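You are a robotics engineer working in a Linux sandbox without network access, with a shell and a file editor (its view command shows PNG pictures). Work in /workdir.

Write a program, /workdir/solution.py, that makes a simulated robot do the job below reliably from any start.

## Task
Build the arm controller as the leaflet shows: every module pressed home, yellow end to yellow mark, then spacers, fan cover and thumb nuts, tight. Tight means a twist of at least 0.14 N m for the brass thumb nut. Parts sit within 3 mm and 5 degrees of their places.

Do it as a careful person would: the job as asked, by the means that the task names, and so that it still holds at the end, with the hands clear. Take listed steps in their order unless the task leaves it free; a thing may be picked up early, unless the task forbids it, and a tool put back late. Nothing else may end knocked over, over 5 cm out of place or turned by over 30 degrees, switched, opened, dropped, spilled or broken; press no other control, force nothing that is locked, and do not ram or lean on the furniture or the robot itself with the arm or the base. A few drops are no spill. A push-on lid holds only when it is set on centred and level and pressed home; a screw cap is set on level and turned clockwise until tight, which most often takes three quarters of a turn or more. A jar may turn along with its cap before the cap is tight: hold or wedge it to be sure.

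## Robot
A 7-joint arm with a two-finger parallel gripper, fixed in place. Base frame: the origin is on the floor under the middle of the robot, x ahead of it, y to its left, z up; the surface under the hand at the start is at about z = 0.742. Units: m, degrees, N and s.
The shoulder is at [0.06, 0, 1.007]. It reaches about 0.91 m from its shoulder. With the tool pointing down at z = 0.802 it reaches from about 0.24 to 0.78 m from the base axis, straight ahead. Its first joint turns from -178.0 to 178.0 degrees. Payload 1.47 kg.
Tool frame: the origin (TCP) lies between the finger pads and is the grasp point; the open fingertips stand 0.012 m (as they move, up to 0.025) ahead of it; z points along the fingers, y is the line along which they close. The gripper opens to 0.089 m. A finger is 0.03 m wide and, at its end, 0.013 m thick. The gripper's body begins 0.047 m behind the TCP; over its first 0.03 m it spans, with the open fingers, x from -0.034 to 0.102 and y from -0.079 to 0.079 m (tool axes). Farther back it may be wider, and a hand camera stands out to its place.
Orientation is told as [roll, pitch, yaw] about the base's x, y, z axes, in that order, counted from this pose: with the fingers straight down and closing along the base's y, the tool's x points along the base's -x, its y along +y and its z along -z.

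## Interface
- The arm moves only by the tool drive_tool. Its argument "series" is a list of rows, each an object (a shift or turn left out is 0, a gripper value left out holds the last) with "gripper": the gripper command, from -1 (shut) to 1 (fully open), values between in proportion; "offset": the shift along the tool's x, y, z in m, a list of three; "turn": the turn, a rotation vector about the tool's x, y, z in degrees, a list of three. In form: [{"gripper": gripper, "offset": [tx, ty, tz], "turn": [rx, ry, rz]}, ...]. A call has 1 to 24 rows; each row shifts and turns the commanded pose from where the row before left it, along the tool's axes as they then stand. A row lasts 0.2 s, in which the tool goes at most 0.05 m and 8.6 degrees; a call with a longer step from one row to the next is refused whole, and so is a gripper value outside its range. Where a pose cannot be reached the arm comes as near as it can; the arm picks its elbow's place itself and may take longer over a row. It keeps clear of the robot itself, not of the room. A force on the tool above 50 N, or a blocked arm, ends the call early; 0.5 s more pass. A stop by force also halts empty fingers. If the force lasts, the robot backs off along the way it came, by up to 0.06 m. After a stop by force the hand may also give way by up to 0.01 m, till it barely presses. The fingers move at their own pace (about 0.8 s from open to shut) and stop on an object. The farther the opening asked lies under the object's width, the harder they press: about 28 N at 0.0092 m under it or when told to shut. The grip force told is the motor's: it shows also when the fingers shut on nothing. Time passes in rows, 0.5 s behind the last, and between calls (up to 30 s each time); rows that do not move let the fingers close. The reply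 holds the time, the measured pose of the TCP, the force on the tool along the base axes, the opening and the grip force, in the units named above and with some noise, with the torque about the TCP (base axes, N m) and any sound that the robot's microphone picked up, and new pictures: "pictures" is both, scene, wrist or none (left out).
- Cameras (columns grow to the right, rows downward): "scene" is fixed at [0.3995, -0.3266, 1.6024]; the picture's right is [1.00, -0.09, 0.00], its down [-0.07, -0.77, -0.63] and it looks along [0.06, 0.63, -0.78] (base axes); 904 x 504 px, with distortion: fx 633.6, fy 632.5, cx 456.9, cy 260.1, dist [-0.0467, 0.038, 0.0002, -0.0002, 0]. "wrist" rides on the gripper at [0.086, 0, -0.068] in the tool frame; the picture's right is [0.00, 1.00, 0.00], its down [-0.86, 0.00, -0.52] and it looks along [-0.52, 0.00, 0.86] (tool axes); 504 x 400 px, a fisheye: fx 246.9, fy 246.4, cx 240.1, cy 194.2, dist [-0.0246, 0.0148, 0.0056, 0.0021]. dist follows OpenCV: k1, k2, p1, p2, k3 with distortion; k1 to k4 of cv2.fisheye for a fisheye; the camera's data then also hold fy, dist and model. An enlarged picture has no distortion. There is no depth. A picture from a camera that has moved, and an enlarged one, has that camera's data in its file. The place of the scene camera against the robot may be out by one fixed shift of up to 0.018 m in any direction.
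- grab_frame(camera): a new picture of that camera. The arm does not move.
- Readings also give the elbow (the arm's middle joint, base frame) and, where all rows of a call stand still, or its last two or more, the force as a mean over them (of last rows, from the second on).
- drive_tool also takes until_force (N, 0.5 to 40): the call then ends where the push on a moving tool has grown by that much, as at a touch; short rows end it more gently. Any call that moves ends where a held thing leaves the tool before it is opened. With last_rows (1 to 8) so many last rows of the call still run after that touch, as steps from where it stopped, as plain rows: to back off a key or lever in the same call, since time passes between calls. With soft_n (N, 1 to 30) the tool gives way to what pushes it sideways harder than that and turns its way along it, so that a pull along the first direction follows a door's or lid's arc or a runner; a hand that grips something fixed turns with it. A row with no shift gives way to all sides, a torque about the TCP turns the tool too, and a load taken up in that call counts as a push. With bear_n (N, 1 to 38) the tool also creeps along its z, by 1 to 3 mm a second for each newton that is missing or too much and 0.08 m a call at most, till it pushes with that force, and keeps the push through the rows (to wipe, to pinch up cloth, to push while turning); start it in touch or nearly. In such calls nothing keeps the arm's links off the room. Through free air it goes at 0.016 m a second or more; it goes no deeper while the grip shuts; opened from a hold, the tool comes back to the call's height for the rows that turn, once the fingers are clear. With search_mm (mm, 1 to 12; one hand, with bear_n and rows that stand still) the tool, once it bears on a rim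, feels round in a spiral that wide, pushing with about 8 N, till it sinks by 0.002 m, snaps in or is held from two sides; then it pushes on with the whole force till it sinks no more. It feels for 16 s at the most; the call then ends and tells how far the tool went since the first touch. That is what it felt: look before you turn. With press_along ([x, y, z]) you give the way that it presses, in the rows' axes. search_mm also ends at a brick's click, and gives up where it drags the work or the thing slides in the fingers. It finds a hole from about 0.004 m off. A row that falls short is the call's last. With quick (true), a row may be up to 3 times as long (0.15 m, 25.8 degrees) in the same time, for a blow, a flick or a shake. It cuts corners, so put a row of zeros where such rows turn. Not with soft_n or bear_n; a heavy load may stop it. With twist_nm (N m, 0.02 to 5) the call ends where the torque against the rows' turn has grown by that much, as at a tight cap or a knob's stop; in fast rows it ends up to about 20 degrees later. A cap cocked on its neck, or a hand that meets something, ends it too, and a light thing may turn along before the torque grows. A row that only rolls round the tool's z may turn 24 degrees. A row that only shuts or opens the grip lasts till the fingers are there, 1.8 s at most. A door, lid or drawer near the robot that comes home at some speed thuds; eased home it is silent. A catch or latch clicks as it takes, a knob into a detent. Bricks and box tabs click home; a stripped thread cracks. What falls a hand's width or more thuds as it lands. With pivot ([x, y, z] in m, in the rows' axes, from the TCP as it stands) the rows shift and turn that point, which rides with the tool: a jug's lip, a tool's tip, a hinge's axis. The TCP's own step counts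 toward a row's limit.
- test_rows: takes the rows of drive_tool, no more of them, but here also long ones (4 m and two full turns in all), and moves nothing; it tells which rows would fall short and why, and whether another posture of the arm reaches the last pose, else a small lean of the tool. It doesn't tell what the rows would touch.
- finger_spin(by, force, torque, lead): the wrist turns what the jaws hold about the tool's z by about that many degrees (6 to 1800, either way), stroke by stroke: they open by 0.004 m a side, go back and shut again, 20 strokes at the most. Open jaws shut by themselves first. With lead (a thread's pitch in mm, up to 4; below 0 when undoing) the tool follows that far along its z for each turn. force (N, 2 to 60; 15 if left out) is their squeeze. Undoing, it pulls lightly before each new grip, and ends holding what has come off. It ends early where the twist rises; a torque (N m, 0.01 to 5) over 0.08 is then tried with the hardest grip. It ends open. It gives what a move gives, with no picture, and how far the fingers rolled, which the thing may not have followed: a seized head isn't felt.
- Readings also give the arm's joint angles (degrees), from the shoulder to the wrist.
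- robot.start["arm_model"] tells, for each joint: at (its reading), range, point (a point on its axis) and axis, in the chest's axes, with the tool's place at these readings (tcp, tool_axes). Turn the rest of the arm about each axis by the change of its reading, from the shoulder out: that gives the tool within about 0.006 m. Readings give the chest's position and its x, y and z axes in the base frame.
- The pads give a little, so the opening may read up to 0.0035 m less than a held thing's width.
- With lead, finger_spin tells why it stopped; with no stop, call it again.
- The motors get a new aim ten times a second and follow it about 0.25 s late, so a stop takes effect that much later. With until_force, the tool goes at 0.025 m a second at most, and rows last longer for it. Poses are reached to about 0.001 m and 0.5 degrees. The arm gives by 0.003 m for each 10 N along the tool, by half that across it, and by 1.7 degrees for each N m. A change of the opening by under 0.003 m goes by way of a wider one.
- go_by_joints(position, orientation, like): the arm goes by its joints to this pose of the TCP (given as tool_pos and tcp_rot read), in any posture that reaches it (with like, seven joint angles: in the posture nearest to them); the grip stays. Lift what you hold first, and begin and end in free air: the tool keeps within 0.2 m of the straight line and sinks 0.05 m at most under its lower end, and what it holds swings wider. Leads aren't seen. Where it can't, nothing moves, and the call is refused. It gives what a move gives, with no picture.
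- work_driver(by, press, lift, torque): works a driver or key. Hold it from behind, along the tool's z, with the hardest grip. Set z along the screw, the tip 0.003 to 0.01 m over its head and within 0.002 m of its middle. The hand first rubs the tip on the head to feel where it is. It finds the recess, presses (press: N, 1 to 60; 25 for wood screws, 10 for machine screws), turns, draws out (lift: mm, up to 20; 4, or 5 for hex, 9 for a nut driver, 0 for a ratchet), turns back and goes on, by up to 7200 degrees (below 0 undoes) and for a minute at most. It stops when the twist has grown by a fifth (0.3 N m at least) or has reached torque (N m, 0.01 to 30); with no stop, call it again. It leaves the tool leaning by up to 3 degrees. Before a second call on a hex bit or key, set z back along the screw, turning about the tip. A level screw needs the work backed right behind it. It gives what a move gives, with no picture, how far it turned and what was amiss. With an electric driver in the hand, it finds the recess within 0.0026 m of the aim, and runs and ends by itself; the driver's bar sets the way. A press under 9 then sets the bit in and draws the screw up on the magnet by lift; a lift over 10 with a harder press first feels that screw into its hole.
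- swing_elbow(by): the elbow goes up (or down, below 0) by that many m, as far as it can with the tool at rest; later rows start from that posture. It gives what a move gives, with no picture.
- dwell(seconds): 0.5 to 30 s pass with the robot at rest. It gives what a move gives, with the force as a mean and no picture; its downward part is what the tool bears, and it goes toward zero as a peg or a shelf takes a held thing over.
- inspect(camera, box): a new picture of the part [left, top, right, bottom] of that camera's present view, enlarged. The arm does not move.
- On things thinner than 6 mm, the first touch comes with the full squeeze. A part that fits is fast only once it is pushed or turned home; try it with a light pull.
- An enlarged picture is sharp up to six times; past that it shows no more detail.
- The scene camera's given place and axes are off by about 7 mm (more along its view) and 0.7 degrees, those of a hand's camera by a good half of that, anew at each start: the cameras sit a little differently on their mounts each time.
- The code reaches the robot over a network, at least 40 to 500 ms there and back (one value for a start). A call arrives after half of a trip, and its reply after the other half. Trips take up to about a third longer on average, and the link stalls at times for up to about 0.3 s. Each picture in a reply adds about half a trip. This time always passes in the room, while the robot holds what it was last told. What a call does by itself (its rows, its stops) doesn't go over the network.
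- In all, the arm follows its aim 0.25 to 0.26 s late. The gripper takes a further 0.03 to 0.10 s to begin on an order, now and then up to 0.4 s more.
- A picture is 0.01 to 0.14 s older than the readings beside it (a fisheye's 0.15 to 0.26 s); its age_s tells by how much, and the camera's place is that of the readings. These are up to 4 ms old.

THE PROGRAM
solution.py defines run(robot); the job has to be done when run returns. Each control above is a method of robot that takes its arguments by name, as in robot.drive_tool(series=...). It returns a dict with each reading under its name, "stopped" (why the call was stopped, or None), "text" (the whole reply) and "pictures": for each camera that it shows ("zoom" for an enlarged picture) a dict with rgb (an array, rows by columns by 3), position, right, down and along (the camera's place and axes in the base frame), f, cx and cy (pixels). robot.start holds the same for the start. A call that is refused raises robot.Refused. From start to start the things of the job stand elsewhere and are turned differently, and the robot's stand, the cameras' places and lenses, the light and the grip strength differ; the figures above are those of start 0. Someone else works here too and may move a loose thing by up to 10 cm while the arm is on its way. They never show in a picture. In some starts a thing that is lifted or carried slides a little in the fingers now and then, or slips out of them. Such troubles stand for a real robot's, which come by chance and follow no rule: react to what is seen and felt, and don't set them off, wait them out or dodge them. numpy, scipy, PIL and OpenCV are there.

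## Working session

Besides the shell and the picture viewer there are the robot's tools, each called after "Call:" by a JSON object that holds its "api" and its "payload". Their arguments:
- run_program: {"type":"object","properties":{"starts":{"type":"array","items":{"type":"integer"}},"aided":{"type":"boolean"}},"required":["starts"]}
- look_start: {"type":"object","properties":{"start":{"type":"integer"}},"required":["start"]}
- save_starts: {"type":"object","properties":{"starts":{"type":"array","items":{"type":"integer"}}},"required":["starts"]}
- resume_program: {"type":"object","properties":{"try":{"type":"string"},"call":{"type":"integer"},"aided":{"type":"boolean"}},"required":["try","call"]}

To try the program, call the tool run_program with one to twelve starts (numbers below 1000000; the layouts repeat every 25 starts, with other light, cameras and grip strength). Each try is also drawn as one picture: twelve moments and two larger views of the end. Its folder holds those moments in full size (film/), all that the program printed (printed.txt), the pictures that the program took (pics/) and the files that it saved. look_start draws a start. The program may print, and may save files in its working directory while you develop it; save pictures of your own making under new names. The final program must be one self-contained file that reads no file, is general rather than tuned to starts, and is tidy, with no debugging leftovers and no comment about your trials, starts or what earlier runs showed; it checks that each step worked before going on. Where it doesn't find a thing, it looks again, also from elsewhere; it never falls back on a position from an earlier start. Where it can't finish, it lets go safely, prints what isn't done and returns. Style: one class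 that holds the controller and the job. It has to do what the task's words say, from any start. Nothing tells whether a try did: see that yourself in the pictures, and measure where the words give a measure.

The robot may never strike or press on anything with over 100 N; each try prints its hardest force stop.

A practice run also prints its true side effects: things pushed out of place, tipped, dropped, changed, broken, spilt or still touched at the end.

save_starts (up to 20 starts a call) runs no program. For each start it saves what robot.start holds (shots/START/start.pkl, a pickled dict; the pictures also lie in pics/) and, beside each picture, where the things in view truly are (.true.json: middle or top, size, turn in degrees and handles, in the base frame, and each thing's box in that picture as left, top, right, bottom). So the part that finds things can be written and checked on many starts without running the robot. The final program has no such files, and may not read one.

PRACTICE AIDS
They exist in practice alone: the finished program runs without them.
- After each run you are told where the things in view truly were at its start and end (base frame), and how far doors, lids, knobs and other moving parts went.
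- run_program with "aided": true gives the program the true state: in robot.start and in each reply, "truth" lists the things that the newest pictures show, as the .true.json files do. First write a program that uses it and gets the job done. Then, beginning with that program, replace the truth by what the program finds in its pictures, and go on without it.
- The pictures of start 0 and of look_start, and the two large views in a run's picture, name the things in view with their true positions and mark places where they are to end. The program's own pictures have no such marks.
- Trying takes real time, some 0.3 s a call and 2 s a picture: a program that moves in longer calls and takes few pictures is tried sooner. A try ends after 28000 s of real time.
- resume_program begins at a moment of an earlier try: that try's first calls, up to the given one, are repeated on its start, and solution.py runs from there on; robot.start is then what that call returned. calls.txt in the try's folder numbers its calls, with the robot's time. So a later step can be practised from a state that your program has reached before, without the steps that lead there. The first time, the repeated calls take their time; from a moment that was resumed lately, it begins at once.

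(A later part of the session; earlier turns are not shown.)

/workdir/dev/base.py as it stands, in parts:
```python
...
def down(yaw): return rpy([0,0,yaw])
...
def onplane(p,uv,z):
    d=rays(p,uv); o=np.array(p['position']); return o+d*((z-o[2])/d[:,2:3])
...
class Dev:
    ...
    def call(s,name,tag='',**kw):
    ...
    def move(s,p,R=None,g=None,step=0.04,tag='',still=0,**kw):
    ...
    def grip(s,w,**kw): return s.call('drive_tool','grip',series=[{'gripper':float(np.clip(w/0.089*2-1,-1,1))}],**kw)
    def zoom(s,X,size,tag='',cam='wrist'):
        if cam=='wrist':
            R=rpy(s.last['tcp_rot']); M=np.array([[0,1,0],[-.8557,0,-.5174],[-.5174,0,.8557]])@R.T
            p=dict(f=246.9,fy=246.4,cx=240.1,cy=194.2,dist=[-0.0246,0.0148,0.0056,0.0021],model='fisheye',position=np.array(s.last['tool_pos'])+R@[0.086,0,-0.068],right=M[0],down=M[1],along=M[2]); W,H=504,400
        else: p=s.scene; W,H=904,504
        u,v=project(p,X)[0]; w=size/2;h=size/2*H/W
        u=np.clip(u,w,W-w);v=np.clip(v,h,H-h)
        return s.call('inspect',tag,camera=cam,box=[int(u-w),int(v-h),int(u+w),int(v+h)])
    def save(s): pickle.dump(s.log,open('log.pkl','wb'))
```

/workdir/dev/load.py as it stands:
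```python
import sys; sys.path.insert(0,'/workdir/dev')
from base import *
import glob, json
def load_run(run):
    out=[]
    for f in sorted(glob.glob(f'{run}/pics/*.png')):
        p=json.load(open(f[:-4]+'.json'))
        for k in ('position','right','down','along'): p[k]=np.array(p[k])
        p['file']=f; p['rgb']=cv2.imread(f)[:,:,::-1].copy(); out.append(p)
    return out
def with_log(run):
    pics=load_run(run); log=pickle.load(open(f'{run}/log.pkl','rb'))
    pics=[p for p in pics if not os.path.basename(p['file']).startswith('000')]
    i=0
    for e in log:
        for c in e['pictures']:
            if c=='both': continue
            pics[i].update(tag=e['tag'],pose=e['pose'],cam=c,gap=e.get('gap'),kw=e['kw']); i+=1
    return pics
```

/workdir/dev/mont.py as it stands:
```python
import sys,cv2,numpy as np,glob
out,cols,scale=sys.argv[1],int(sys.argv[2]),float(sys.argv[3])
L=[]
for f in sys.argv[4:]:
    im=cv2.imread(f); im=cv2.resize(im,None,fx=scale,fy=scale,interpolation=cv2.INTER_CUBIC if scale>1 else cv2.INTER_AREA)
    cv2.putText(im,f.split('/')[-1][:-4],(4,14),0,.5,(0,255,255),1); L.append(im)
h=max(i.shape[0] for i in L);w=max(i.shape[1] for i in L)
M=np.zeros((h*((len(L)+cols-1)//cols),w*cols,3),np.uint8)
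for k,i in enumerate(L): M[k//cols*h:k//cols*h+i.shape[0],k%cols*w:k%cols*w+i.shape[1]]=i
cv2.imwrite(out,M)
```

View /workdir/tmp/a.png

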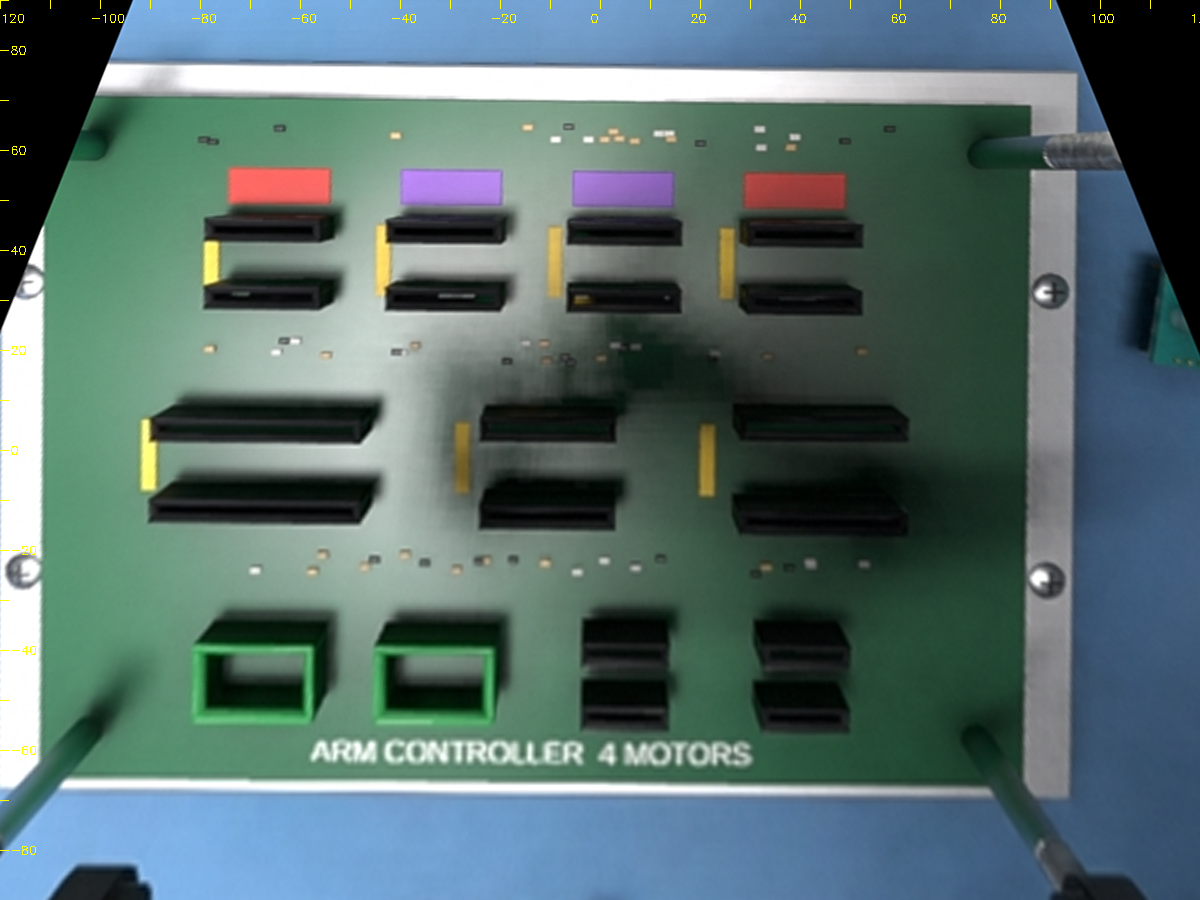

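```bash
cd /workdir && cat > dev/fit.py <<'EOF'
from load import *
from scipy.optimize import least_squares
from scipy import ndimage
def box(x,y,lx,ly,z0,z1,col='',turn=0):
    c=np.array([[1,1],[-1,1],[-1,-1],[1,-1]])*[lx/2,ly/2]
    a=np.radians(turn); c=c@np.array([[np.cos(a),np.sin(a)],[-np.sin(a),np.cos(a)]])
    return dict(poly=(c+[x,y])/1e3,z=(z0/1e3,z1/1e3),col=col,round=False)
def rod(x,y,d,z0,z1,col='',d1=None):
    a=np.arange(24)*np.pi/12
    return dict(poly=(np.c_[np.cos(a),np.sin(a)]*d/2+[x,y])/1e3,z=(z0/1e3,z1/1e3),col=col,round=True)
def planes(s):
    p=s['poly']; e=np.roll(p,-1,0)-p; n=np.c_[e[:,1],-e[:,0]]/np.linalg.norm(e,axis=1)[:,None]
    return np.r_[np.c_[n,np.zeros(len(n)),(n*p).sum(1)],[[0,0,1,s['z'][1]],[0,0,-1,-s['z'][0]]]]
def hidden(P,eye,solids,eps=1.2e-4):
    h=np.zeros(len(P),bool)
    for s in solids:
        if s.get('ghost'): continue
        pl=planes(s); a=P@pl[:,:3].T-pl[:,3]+eps; b=eye@pl[:,:3].T-pl[:,3]+eps
        dd=b-a; dd[np.abs(dd)<1e-12]=1e-12; t=-a/dd
        lo=np.where(dd<0,t,0).max(1); hi=np.where(dd>0,t,1).min(1)
        h|=hi>lo
    return h
def samples(solids,eye,step):
    """list of (solid index, vertex a, level a, vertex b, level b, fraction)"""
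    out=[]
    for i,s in enumerate(solids):
        p=s['poly'];n=len(p); mode=s.get('edges','all')
        if mode=='none': continue
        flat=s['z'][1]-s['z'][0]<3e-4 or mode=='top'
        for lev in ((1,) if flat else (0,1)):
            for k in range(n):
                m=max(1,int(np.linalg.norm(p[k]-p[(k+1)%n])/step))
                out+=[(i,k,lev,(k+1)%n,lev,(j+.5)/m) for j in range(m)]
        if not flat:
            pl=planes(s)[:n]; f=pl[:,:3]@eye>pl[:,3]
            for k in range(n):
                if not s['round'] or f[k]!=f[k-1]:
                    m=max(1,int((s['z'][1]-s['z'][0])/step)); out+=[(i,k,0,k,1,(j+.5)/m) for j in range(m)]
    return np.array(out)
def points(solids,S):
    V=np.zeros((len(solids),24,2,3))
    for i,s in enumerate(solids):
        n=len(s['poly']); V[i,:n,:,:2]=s['poly'][:,None]; V[i,:n,:,2]=s['z']
    I=S[:,:5].astype(int); A=V[I[:,0],I[:,1],I[:,2]];B=V[I[:,0],I[:,3],I[:,4]]
    return A+(B-A)*S[:,5:],(B-A)/np.linalg.norm(B-A,axis=1)[:,None]
def pin(p,pos,C,X):
    c=(X-pos)@C.T; return c[:,:2]/c[:,2:]*p['f']+[p['cx'],p['cy']]
def measure(p,uv,nrm,reach):
    if 'img' not in p: p['img']=np.sqrt(p['rgb'].astype(np.float32)/255+0.02)
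    s=np.arange(-reach-2,reach+2.01,0.5); tg=np.c_[-nrm[:,1],nrm[:,0]]
    prof=0
    for k in (-2,0,2):
        xy=(uv[:,None]+s[None,:,None]*nrm[:,None]+k*tg[:,None]).astype(np.float32)
        prof=prof+cv2.remap(p['img'],xy,None,cv2.INTER_LINEAR,borderMode=cv2.BORDER_REPLICATE)/3
    g=np.linalg.norm(ndimage.gaussian_filter1d(prof,1.4,axis=1,order=1),axis=2)*2
    pk=np.zeros_like(g); pk[:,1:-1]=np.where((g[:,1:-1]>=g[:,:-2])&(g[:,1:-1]>g[:,2:]),g[:,1:-1],0)
    k=np.clip((np.minimum(pk,0.05)*np.exp(-.5*(s/(reach*.6))**2)*(np.abs(s)<=reach)).argmax(1),1,len(s)-2); r=np.arange(len(k))
    a,b,c=g[r,k-1],g[r,k],g[r,k+1]
    off=s[k]+0.5*np.clip(0.5*(a-c)/np.minimum(a-2*b+c,-1e-9),-1,1)
    return off,np.clip((pk[r,k]-0.006)/0.02,0,1)
def adjust(views,model,pose,cam,par,free,reaches,step=0.002,prior={},verbose=True):
    """model(par)->solids; pose(par,view)->(R,t); cam(par,view)->(pos,C); par dict"""
    par=dict(par)
    for reach in reaches:
        obs=[]
        for p in views:
            sol=model(par,p); R,t=pose(par,p); pos,C=cam(par,p); eye=R.T@(pos-t)
            S=samples(sol,eye,step); P,T=points(sol,S); ok=~hidden(P,eye,sol)
            uv=pin(p,pos,C,P@R.T+t); d=pin(p,pos,C,(P+T*1e-4)@R.T+t)-uv; L=np.linalg.norm(d,axis=1)
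            H,W=p['rgb'].shape[:2]; ok&=(uv[:,0]>5)&(uv[:,1]>5)&(uv[:,0]<W-6)&(uv[:,1]<H-6)&(((P@R.T+t-pos)@C[2])>0.02)
            if ok.sum()==0: continue
            S,uv,d,L=S[ok],uv[ok],d[ok],L[ok]; nrm=np.c_[d[:,1],-d[:,0]]/L[:,None]
            off,w=measure(p,uv,nrm,reach); obs.append((p,S,uv+off[:,None]*nrm,nrm,w)); p['obs']=(uv,uv+off[:,None]*nrm,w)
        def res(x):
            q=dict(par);q.update(zip(free,x)); out=[]
            for p,S,tgt,nrm,w in obs:
                R,t=pose(q,p); pos,C=cam(q,p); P,_=points(model(q,p),S)
                uv=pin(p,pos,C,P@R.T+t)
                uv=(uv-[p['cx'],p['cy']])*(1+q.get('df',0)/1e3)+[p['cx'],p['cy']]
                out.append(((uv-tgt)*nrm).sum(1))
            return np.concatenate(out)
        w=np.concatenate([o[4] for o in obs]); x=np.array([par[k] for k in free],float)
        r0=res(x); J=np.array([(res(x+np.eye(len(x))[i]*0.01)-r0)/0.01 for i in range(len(x))]).T
        dx=np.zeros(len(x)); sc=max(reach/4,0.5)
        pw=np.array([1/prior[k][1]**2 if k in prior else 0 for k in free]); p0=np.array([prior[k][0] if k in prior else 0 for k in free])
        for it in range(8):
            r=r0+J@dx; ww=w/(1+(r/sc)**2)**2; A=J.T@(J*ww[:,None])+np.diag(pw)+np.eye(len(x))*0.3
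            dx=np.linalg.solve(A,-J.T@(ww*r0)-pw*(x-p0))
        par.update(zip(free,x+dx))
        if verbose: print('reach',reach,'n',len(w),'wsum %.0f'%w.sum(),'med %.2f'%np.median(np.abs(r[w>.5])),'inl %.2f'%((np.abs(r)<1)*w).mean())
    par['_sd']=dict(zip(free,np.sqrt(np.diag(np.linalg.inv(A)))))
    return par
def overlay(p,k=1):
    im=cv2.resize(p['rgb'][:,:,::-1],None,fx=k,fy=k,interpolation=cv2.INTER_CUBIC).copy()
    if 'obs' in p:
        for a,b,w in zip(*p['obs']):
            e=np.linalg.norm(a-b); cv2.circle(im,tuple(((a+.5)*k*8-4).astype(int)),6,(0,255,0) if w>.3 and e<1 else (0,0,255) if w>.3 else (255,0,255),-1,cv2.LINE_AA,3)
    return im
def Rz(a): return Rot.from_euler('z',a,degrees=True).as_matrix()
def cam_fixed(q,p):
    C=np.array([p['right'],p['down'],p['along']]); u,_,v=np.linalg.svd(C); C=u@v
    return p['position']+np.array([q['tx'],q['ty'],q['tz']])/1e3@C, Rot.from_rotvec(np.array([q['rx'],q['ry'],q['rz']]),degrees=True).as_matrix()@C
def show(par,keys=None): print(' '.join(f"{k}={par[k]:.2f}({par['_sd'][k]:.2f})" for k in (keys or par['_sd'])))
EOF
cat > dev/board1.py <<'EOF'
from fit import *
P=[p for p in with_log('/workdir/runs/004_start1') if p['cam']=='zoom' and p['tag'].startswith('board')]
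par=dict(tx=0,ty=0,tz=0,rx=0,ry=0,rz=0,df=0,X=445.8,Y=290.6,Z=752,yaw=-45.4,bl=197,bw=136,
  pu=34.3,pv=51,pl=20.3,pw=7,yw=3,yl=14.2,dv=37,dyu=13.5,m1=-77,m2=-14.5,m3=34.3,mv=-3)
def model(q,p=None):
    S=[dict(box(0,0,q['bl'],q['bw'],-1.6,0),edges='top')]
    for k in range(4):
        u=(k-1.5)*q['pu']
        S+=[box(u,q['pv'],q['pl'],q['pw'],0,0.05),box(u-q['dyu'],q['dv'],q['yw'],q['yl'],0,0.05)]
        S+=[dict(box(u,q['dv']+s*6.35,21.5,4,0,7),edges='none') for s in(-1,1)]
    for m,L in (('m1',42),('m2',26),('m3',33)):
        S+=[box(q[m],q['mv'],q['yw'],q['yl'],0,0.05)]
    return S
pose=lambda q,p:(Rz(q['yaw']),np.array([q['X'],q['Y'],q['Z']])/1e3)
wide=[p for p in P if p['tag']=='board']
if __name__=='__main__':
    g=['X','Y','Z','yaw','tx','ty','tz','rx','ry','rz']
    pr={k:(0,3) for k in('tx','ty','tz')}; pr.update({k:(0,.3) for k in('rx','ry','rz')})
    par=adjust(wide,model,pose,cam_fixed,par,g,[16,16,12,8,6,4],prior=pr); show(par)
    par=adjust(P,model,pose,cam_fixed,par,[k for k in par if k not in('_sd','df')],[8,6,4,3,2,2],prior=pr); show(par)
    L=[overlay(p) for p in P[:8]]
    cv2.imwrite('/workdir/tmp/a.png',np.vstack([np.hstack(L[:4]),np.hstack(L[4:8])]))
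    pickle.dump(par,open('/workdir/tmp/par1.pkl','wb'))
EOF
cd dev && time python3 board1.py
```

```text
reach 16 n 2972 wsum 2949 med 1.04 inl 0.48
reach 16 n 2960 wsum 2945 med 0.39 inl 0.85
reach 12 n 2956 wsum 2940 med 0.31 inl 0.91
reach 8 n 2956 wsum 2937 med 0.31 inl 0.91
reach 6 n 2956 wsum 2930 med 0.30 inl 0.92
reach 4 n 2956 wsum 2926 med 0.30 inl 0.92
X=443.51(0.03) Y=289.28(0.03) Z=753.35(1.18) yaw=-44.44(0.13) tx=-1.54(0.12) ty=1.39(0.61) tz=-0.12(1.02) rx=0.30(0.03) ry=-0.62(0.06) rz=0.97(0.12)
reach 8 n 3205 wsum 3186 med 0.22 inl 0.95
reach 6 n 3186 wsum 3158 med 0.21 inl 0.96
reach 4 n 3187 wsum 3159 med 0.20 inl 0.95
reach 3 n 3187 wsum 3158 med 0.19 inl 0.95
reach 2 n 3187 wsum 3149 med 0.17 inl 0.95
reach 2 n 3187 wsum 3148 med 0.17 inl 0.94
tx=-1.31(0.13) ty=1.40(0.61) tz=0.32(1.02) rx=0.32(0.03) ry=-0.43(0.06) rz=0.57(0.13) X=443.57(0.04) Y=289.32(0.03) Z=753.92(1.19) yaw=-44.89(0.14) bl=195.57(0.27) bw=135.65(0.19) pu=34.11(0.05) pv=50.63(0.08) pl=20.36(0.10) pw=7.13(0.07) yw=2.91(0.03) yl=14.31(0.11) dv=36.09(0.10) dyu=13.30(0.04) m1=-76.48(0.12) m2=-14.30(0.05) m3=34.41(0.07) mv=-2.99(0.08)
real	0m1.968s
user	0m2.474s
sys	0m0.152s
```

View /workdir/tmp/a.png

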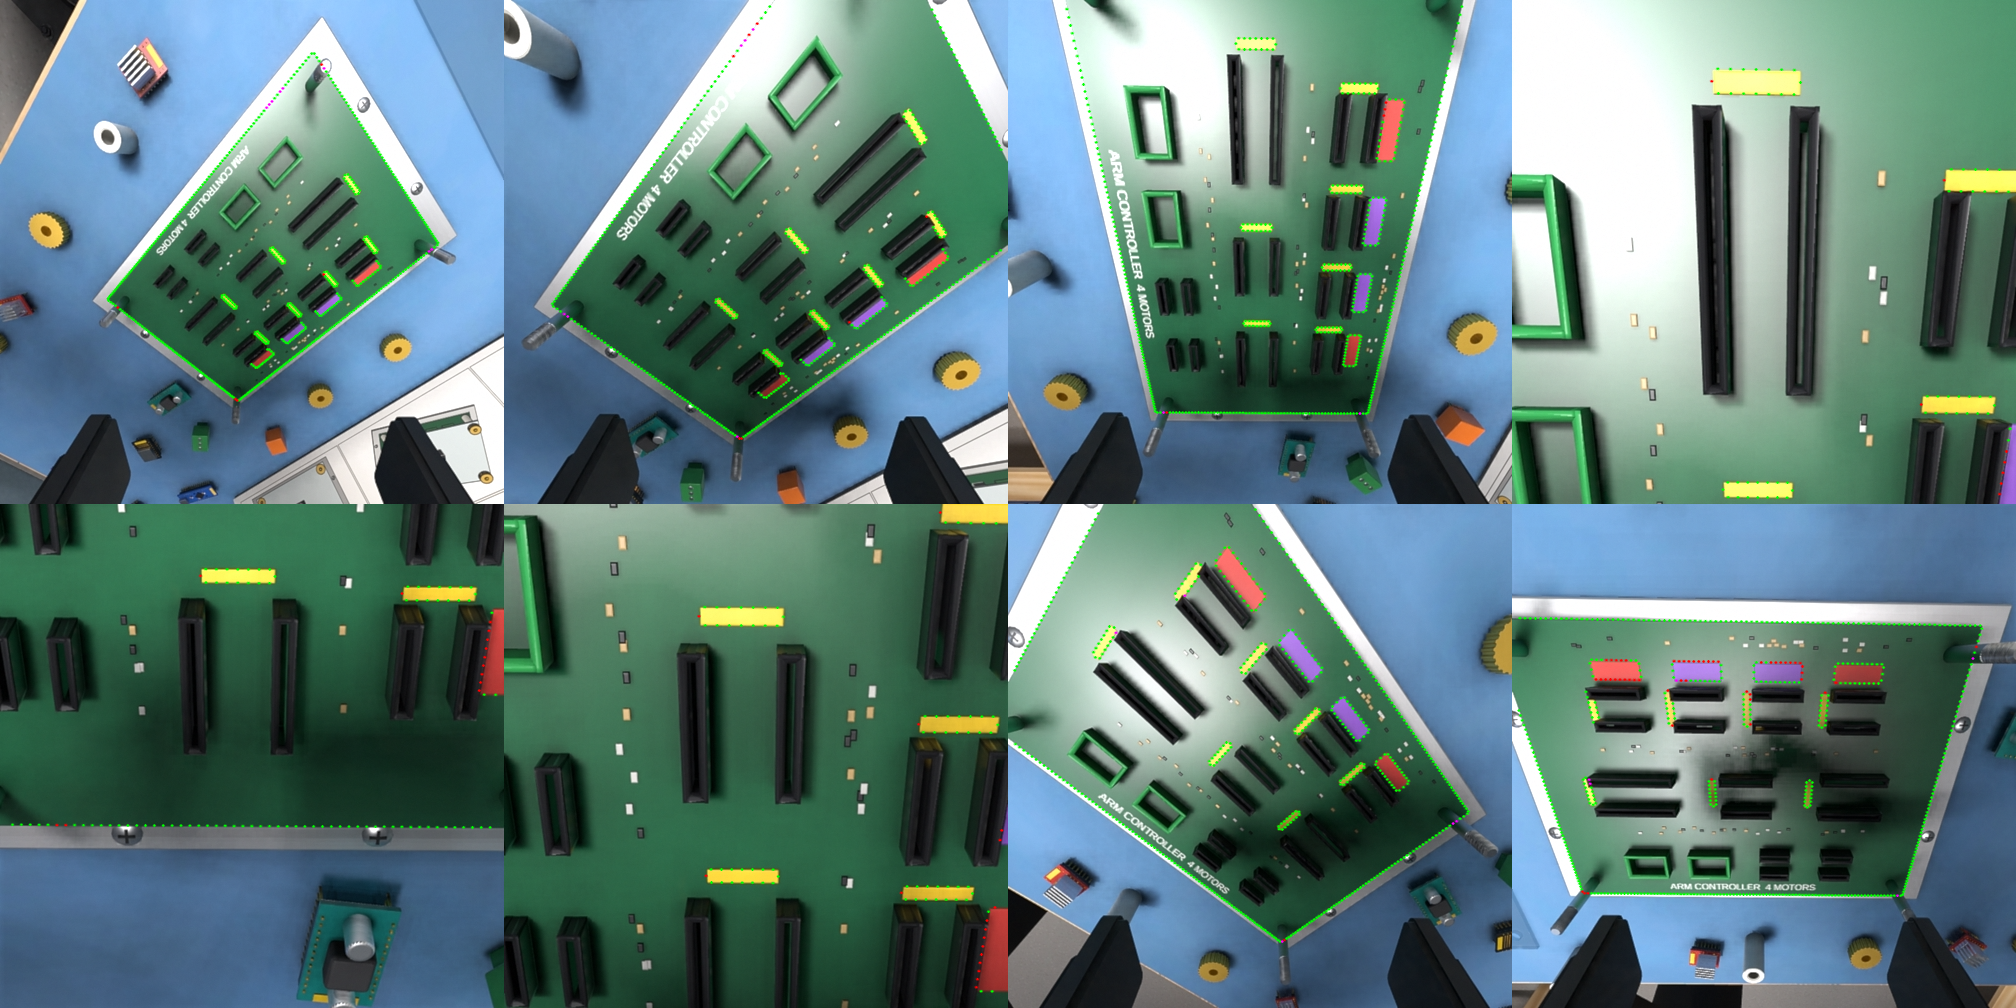

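```bash
cd /workdir && cat >> dev/base.py <<'EOF'
def Rz(a): return Rot.from_euler('z',a,degrees=True).as_matrix()
def Ry(a): return Rot.from_euler('y',a,degrees=True).as_matrix()
def Rx(a): return Rot.from_euler('x',a,degrees=True).as_matrix()
CAM=np.array([0.0864,0,-0.0676])
def view(X,yaw,dist,off,tilt=0,roll=0):
    """tool pose so that the camera sees X at dist, 'off' degrees from tool z toward the TCP"""
    R=down(yaw)@Ry(tilt)@Rx(roll); a=np.radians(off)
    return np.array(X)-R@(CAM+dist*np.array([-np.sin(a),0,np.cos(a)])),R
EOF
cat > dev/e2.py <<'EOF'
def run(robot):
    d=Dev(robot); d.scene=robot.start['pictures']['scene']
    B=np.array([0.4436,0.2893,0.7535]); RB=Rz(-44.9)
    try:
        for yaw,dist,off,tilt,roll,u,v,sz in ((-45,.22,20,0,0,0,0,280),(-45,.16,10,0,0,-.06,0,280),(-45,.16,30,0,0,0.07,0,280),(-45,.2,20,0,25,0,0,280),(-45,.2,20,0,-15,0,0,280),(-45,.2,20,-25,0,0,0,280),(-45,.2,20,20,0,0,0,280),
              (-135,.16,20,0,0,-.06,0,280),(-135,.16,20,0,0,.06,0,280),(-135,.15,25,0,0,-.035,-.04,130),(-135,.15,25,0,0,.035,-.04,130),(-225,.2,20,0,0,0,0,280),(-225,.15,20,0,0,0,-.04,160)):
            X=B+RB@[u,v,0]; p,R=view(X,yaw,dist,off,tilt,roll)
            d.move(p,R,tag='look',still=1); d.zoom(X,sz,'board')
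        for u,v in ((.088,-.058),(-.088,-.058)):
            X=B+RB@[u,v,0.025]
            for yaw in (-135,-45):
                p,R=view(X+[0,0,0.012],yaw,0.15,40); d.move(p,R,tag='look',still=1); d.zoom(X,120,'stud')
        T={x['name']:x for x in robot.start['truth']}
        T['red driver module']=robot.start['truth'][5]
        T['white cover spacer']=robot.start['truth'][0]
        T['nut']=dict(centre=onplane(d.scene,[[486,420]],0.748)[0],yaw=-45)
        T['orange relay']=robot.start['truth'][12]
        for nm in ('white cover spacer','red driver module','nut','orange relay','teal power module','black radio module','blue processor stick','green terminal plug','clear fan cover'):
            x=T[nm]; c=np.array(x['centre'])
            yaw=(x['yaw']+150)%180-150
            for yw in (yaw,(yaw+90+150)%180-150):
                p,R=view(c,yw,0.145,40 if nm!='white cover spacer' else 35)
                d.move(np.r_[d.p[:2],0.86],tag='up'); d.move(np.r_[p[:2],0.86],R,tag='over')
                if p[2]<0.80: p[2]=0.80
                if 'cover' in nm or 'red' in nm or 'teal' in nm: p[2]=0.825
                d.move(p,R,tag=nm,still=1); d.zoom(c,100 if 'fan' not in nm else 130,nm)
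                if 'fan' in nm:
                    p,R=view(c,yw,0.22,20); d.move(p,R,tag=nm,still=1); d.zoom(c,280,'cover')
        d.move(np.r_[d.p[:2],0.86],tag='up')
        d.move([0.57,0.10,0.86],down(-45)); d.move([0.57,0.10,0.79])
        for w in (0.0,0.02,0.04):
            d.grip(w); d.call('grab_frame','gap',camera='wrist'); d.zoom(d.p,130,'fingers')
            d.move([0.57,0.10,0.75],tag='touch',until_force=3,step=0.003); d.call('dwell',seconds=0.6)
            d.move([0.57,0.10,0.79])
    finally: d.save()
EOF
cat dev/base.py dev/e2.py > solution.py
```

```text
(no output)
```

Call:
{"api": "run_program", "payload": {"starts": [1], "aided": true}}

```text
start 1: the program ran to its end; ended at 153 s after 131 calls; force stops 0; side effects: none; picture: runs/005_start1/film.png
truly, at the start (base frame, m): white cover spacer middle [0.366, 0.202, 0.758], turned -129.0 degrees; white cover spacer middle [0.311, 0.595, 0.758], turned -64.0 degrees; white cover spacer middle [0.266, 0.281, 0.758], turned 71.0 degrees; white cover spacer middle [0.224, 0.54, 0.758], turned -11.0 degrees; clear fan cover middle [0.271, 0.426, 0.753], turned 45.0 degrees; red driver module middle [0.334, 0.22, 0.753], turned -54.0 degrees; purple driver module middle [0.73, 0.145, 0.753], turned 133.0 degrees; purple driver module middle [0.663, 0.08, 0.753], turned -160.0 degrees; red driver module middle [0.473, 0.099, 0.753], turned 104.0 degrees; blue processor stick middle [0.699, 0.22, 0.749], turned -65.0 degrees; black radio module middle [0.627, 0.175, 0.749], turned 19.0 degrees; teal power module middle [0.562, 0.205, 0.752], turned 127.0 degrees; orange relay middle [0.525, 0.021, 0.753], turned 42.0 degrees; orange relay middle [0.608, 0.304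, 0.753], turned 22.0 degrees; green terminal plug middle [0.839, 0.291, 0.752], turned -52.0 degrees; green terminal plug middle [0.605, 0.232, 0.752], turned 177.0 degrees
truly, at the end (base frame, m): white cover spacer middle [0.366, 0.202, 0.758], turned -129.0 degrees; white cover spacer middle [0.266, 0.281, 0.758], turned 71.0 degrees; white cover spacer middle [0.224, 0.54, 0.758], turned -11.0 degrees; clear fan cover middle [0.271, 0.426, 0.753], turned 45.0 degrees; red driver module middle [0.334, 0.22, 0.753], turned -54.0 degrees; purple driver module middle [0.73, 0.145, 0.753], turned 133.0 degrees; purple driver module middle [0.663, 0.08, 0.753], turned -160.0 degrees; red driver module middle [0.519, 0.127, 0.753], turned 103.0 degrees; blue processor stick middle [0.699, 0.22, 0.749], turned -65.0 degrees; black radio module middle [0.627, 0.175, 0.749], turned 19.0 degrees; teal power module middle [0.562, 0.205, 0.752], turned 127.0 degrees; orange relay middle [0.525, 0.021, 0.753], turned 42.0 degrees; orange relay middle [0.608, 0.304, 0.753], turned 22.0 degrees; green terminal plug middle [0.839, 0.291, 0.752], turned -52.0 degrees; green terminal plug middle [0.605, 0.232, 0.752], turned 177.0 degrees; brass thumb nut middle [0.417, 0.142, 0.748], turned 13.0 degrees
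.1, -4.6, 36.1, -120.8] stopped in row 10: the force on the tool changed by as much as was asked; the commanded pose now lies on the row's line, as far along as the tool got real 1.2
      ["joints allow a turn about the tool's z of: [340.0, -90.0]", "stopped in row 10: the force on the tool changed by as much as was asked; the commanded pose now lies on the row's line, as far along as the tool got"]
      err mm [ 0.  -0.3 17.3] deg [0. 0. 0.]
124 dwell  t 146.0 [0.5701, 0.0997, 0.7673] [0.1, 0.0, -45.0] F [-1.3, -0.6, 0.5] M [0.01, 0.0, -0.02] gap 0.0198 0.2 q [5.0, 26.9, 6.1, 117.1, -4.6, 36.1, -120.8] None real 0.6
      ['mean force: [-0.33, -0.05, 0.31]']
125 drive_tool  t 146.9 [0.5694, 0.0998, 0.79] [0.2, -0.1, -45.0] F [0.7, -0.3, -0.2] M [-0.01, 0.0, -0.01] gap 0.0198 0.1 q [4.7, 24.0, 6.7, 117.1, -4.2, 38.9, -121.0] None real 0.7
      ["joints allow a turn about the tool's z of: [340.0, -90.0]"]
      err mm [-0.6 -0.2  0. ] deg [ 0.   -0.14  0.  ]
126 drive_tool grip t 148.2 [0.5695, 0.0997, 0.79] [0.2, -0.1, -45.0] F [-0.4, -0.3, -0.5] M [-0.01, -0.01, 0.0] gap 0.0401 0.1 q [4.7, 24.0, 6.7, 117.1, -4.2, 39.0, -121.0] None real 1.6
      ['mean force: [-0.39, 0.23, 0.13]', "joints allow a turn about the tool's z of: [340.0, -90.0]"]
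127 grab_frame gap taken real 1.1
128 inspect fingers 3.33 times; it has an f, cx and cy of its own real 1.0
129 drive_tool touch t 151.1 [0.5701, 0.1001, 0.7664] [0.1, 0.0, -45.0] F [-0.2, 0.3, 0.5] M [0.01, 0.02, -0.06] gap 0.0401 0.3 q [4.8, 27.1, 6.5, 117.0, -4.9, 36.0, -120.5] stopped in row 10: the force on the tool changed by as much as was asked; the commanded pose now lies on the row's line, as far along as the tool got real 1.8
      ["joints allow a turn about the tool's z of: [340.0, -90.0]", "stopped in row 10: the force on the tool changed by as much as was asked; the commanded pose now lies on the row's line, as far along as the tool got"]
      err mm [ 0.1  0.1 16.4] deg [0. 0. 0.]
130 dwell  t 152.3 [0.5701, 0.1001, 0.7664] [0.1, 0.0, -45.0] F [0.5, -0.6, 0.4] M [-0.01, 0.02, -0.04] gap 0.0401 0.2 q [4.8, 27.1, 6.5, 117.1, -4.9, 35.9, -120.5] None real 0.8
      ['mean force: [-0.22, -0.03, 0.22]']
131 drive_tool  t 153.1 [0.5701, 0.1001, 0.7891] [0.2, 0.0, -45.0] F [0.2, 0.0, 0.7] M [0.02, -0.03, 0.01] gap 0.0401 0.0 q [4.4, 24.2, 7.0, 117.0, -4.5, 38.9, -120.8] None real 0.5
      ["joints allow a turn about the tool's z of: [340.0, -90.0]"]
      err mm [ 0.1  0.1 -0.9] deg [ 0.07 -0.07  0.  ]
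```

```bash
cd /workdir; grep -E "touch|short|stopped in" runs/005_start1/printed.txt | cut -c1-200 | head; grep -n "err mm" runs/005_start1/printed.txt | awk -F'[][]' '{split($2,a," "); if (a[1]^2+a[2]^2+a[3]^2>9) print}' ; python3 - <<'EOF'
import sys; sys.path.insert(0,'/workdir/dev')
from load import *
P=with_log('/workdir/runs/005_start1')
print([(p['file'][-13:-4],p['tag'][:10]) for p in P])
import subprocess
subprocess.run(['python3','/workdir/dev/mont.py','/workdir/tmp/a.png','5','0.8']+[p['file'] for p in P if p['tag'] not in('board','gap','fingers','stud')])
subprocess.run(['python3','/workdir/dev/mont.py','/workdir/tmp/b.png','4','0.9']+[p['file'] for p in P if p['tag'] in('gap','fingers','stud')]+[P[9]['file'],P[10]['file']])
EOF
```

```text
117 drive_tool touch t 138.9 [0.5704, 0.1, 0.7664] [0.1, 0.0, -45.0] F [-0.9, -0.2, 1.3] M [-0.01, 0.03, -0.01] gap 0.0 22.8 q [5.4, 27.1, 5.8, 116.9, -4.4, 36.1, -120.9] stopped in row 10: the force 
      ["joints allow a turn about the tool's z of: [340.0, -90.0]", "stopped in row 10: the force on the tool changed by as much as was asked; the commanded pose now lies on the row's line, as far alo
123 drive_tool touch t 144.8 [0.57, 0.0997, 0.7673] [0.1, 0.0, -45.0] F [-0.1, 0.6, 1.4] M [-0.01, 0.0, -0.01] gap 0.0198 0.4 q [5.0, 26.9, 6.1, 117.1, -4.6, 36.1, -120.8] stopped in row 10: the force
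      ["joints allow a turn about the tool's z of: [340.0, -90.0]", "stopped in row 10: the force on the tool changed by as much as was asked; the commanded pose now lies on the row's line, as far alo
129 drive_tool touch t 151.1 [0.5701, 0.1001, 0.7664] [0.1, 0.0, -45.0] F [-0.2, 0.3, 0.5] M [0.01, 0.02, -0.06] gap 0.0401 0.3 q [4.8, 27.1, 6.5, 117.0, -4.9, 36.0, -120.5] stopped in row 10: the for
      ["joints allow a turn about the tool's z of: [340.0, -90.0]", "stopped in row 10: the force on the tool changed by as much as was asked; the commanded pose now lies on the row's line, as far alo
272:      err mm [ 0.4  0.  16.4] deg [ 0.07 -0.07  0.  ]
284:      err mm [ 0.  -0.3 17.3] deg [0. 0. 0.]
296:      err mm [ 0.1  0.1 16.4] deg [0. 0. 0.]
[('/002_zoom', 'board'), ('/004_zoom', 'board'), ('/007_zoom', 'board'), ('/009_zoom', 'board'), ('/011_zoom', 'board'), ('/014_zoom', 'board'), ('/016_zoom', 'board'), ('/019_zoom', 'board'), ('/021_zoom', 'board'), ('/023_zoom', 'board'), ('/025_zoom', 'board'), ('/028_zoom', 'board'), ('/030_zoom', 'board'), ('/032_zoom', 'stud'), ('/035_zoom', 'stud'), ('/037_zoom', 'stud'), ('/040_zoom', 'stud'), ('/044_zoom', 'white cove'), ('/049_zoom', 'white cove'), ('/054_zoom', 'red driver'), ('/059_zoom', 'red driver'), ('/064_zoom', 'nut'), ('/069_zoom', 'nut'), ('/073_zoom', 'orange rel'), ('/078_zoom', 'orange rel'), ('/083_zoom', 'teal power'), ('/088_zoom', 'teal power'), ('/093_zoom', 'black radi'), ('/098_zoom', 'black radi'), ('/102_zoom', 'blue proce'), ('/107_zoom', 'blue proce'), ('/112_zoom', 'green term'), ('/117_zoom', 'green term'), ('/121_zoom', 'clear fan '), ('/124_zoom', 'cover'), ('/128_zoom', 'clear fan '), ('/130_zoom', 'cover'), ('136_wrist', 'gap'), ('/137_zoom', 'fingers'), ('143_wrist', 'gap'), ('/144_zoom',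 'fingers'), ('150_wrist', 'gap'), ('/151_zoom', 'fingers')]
```

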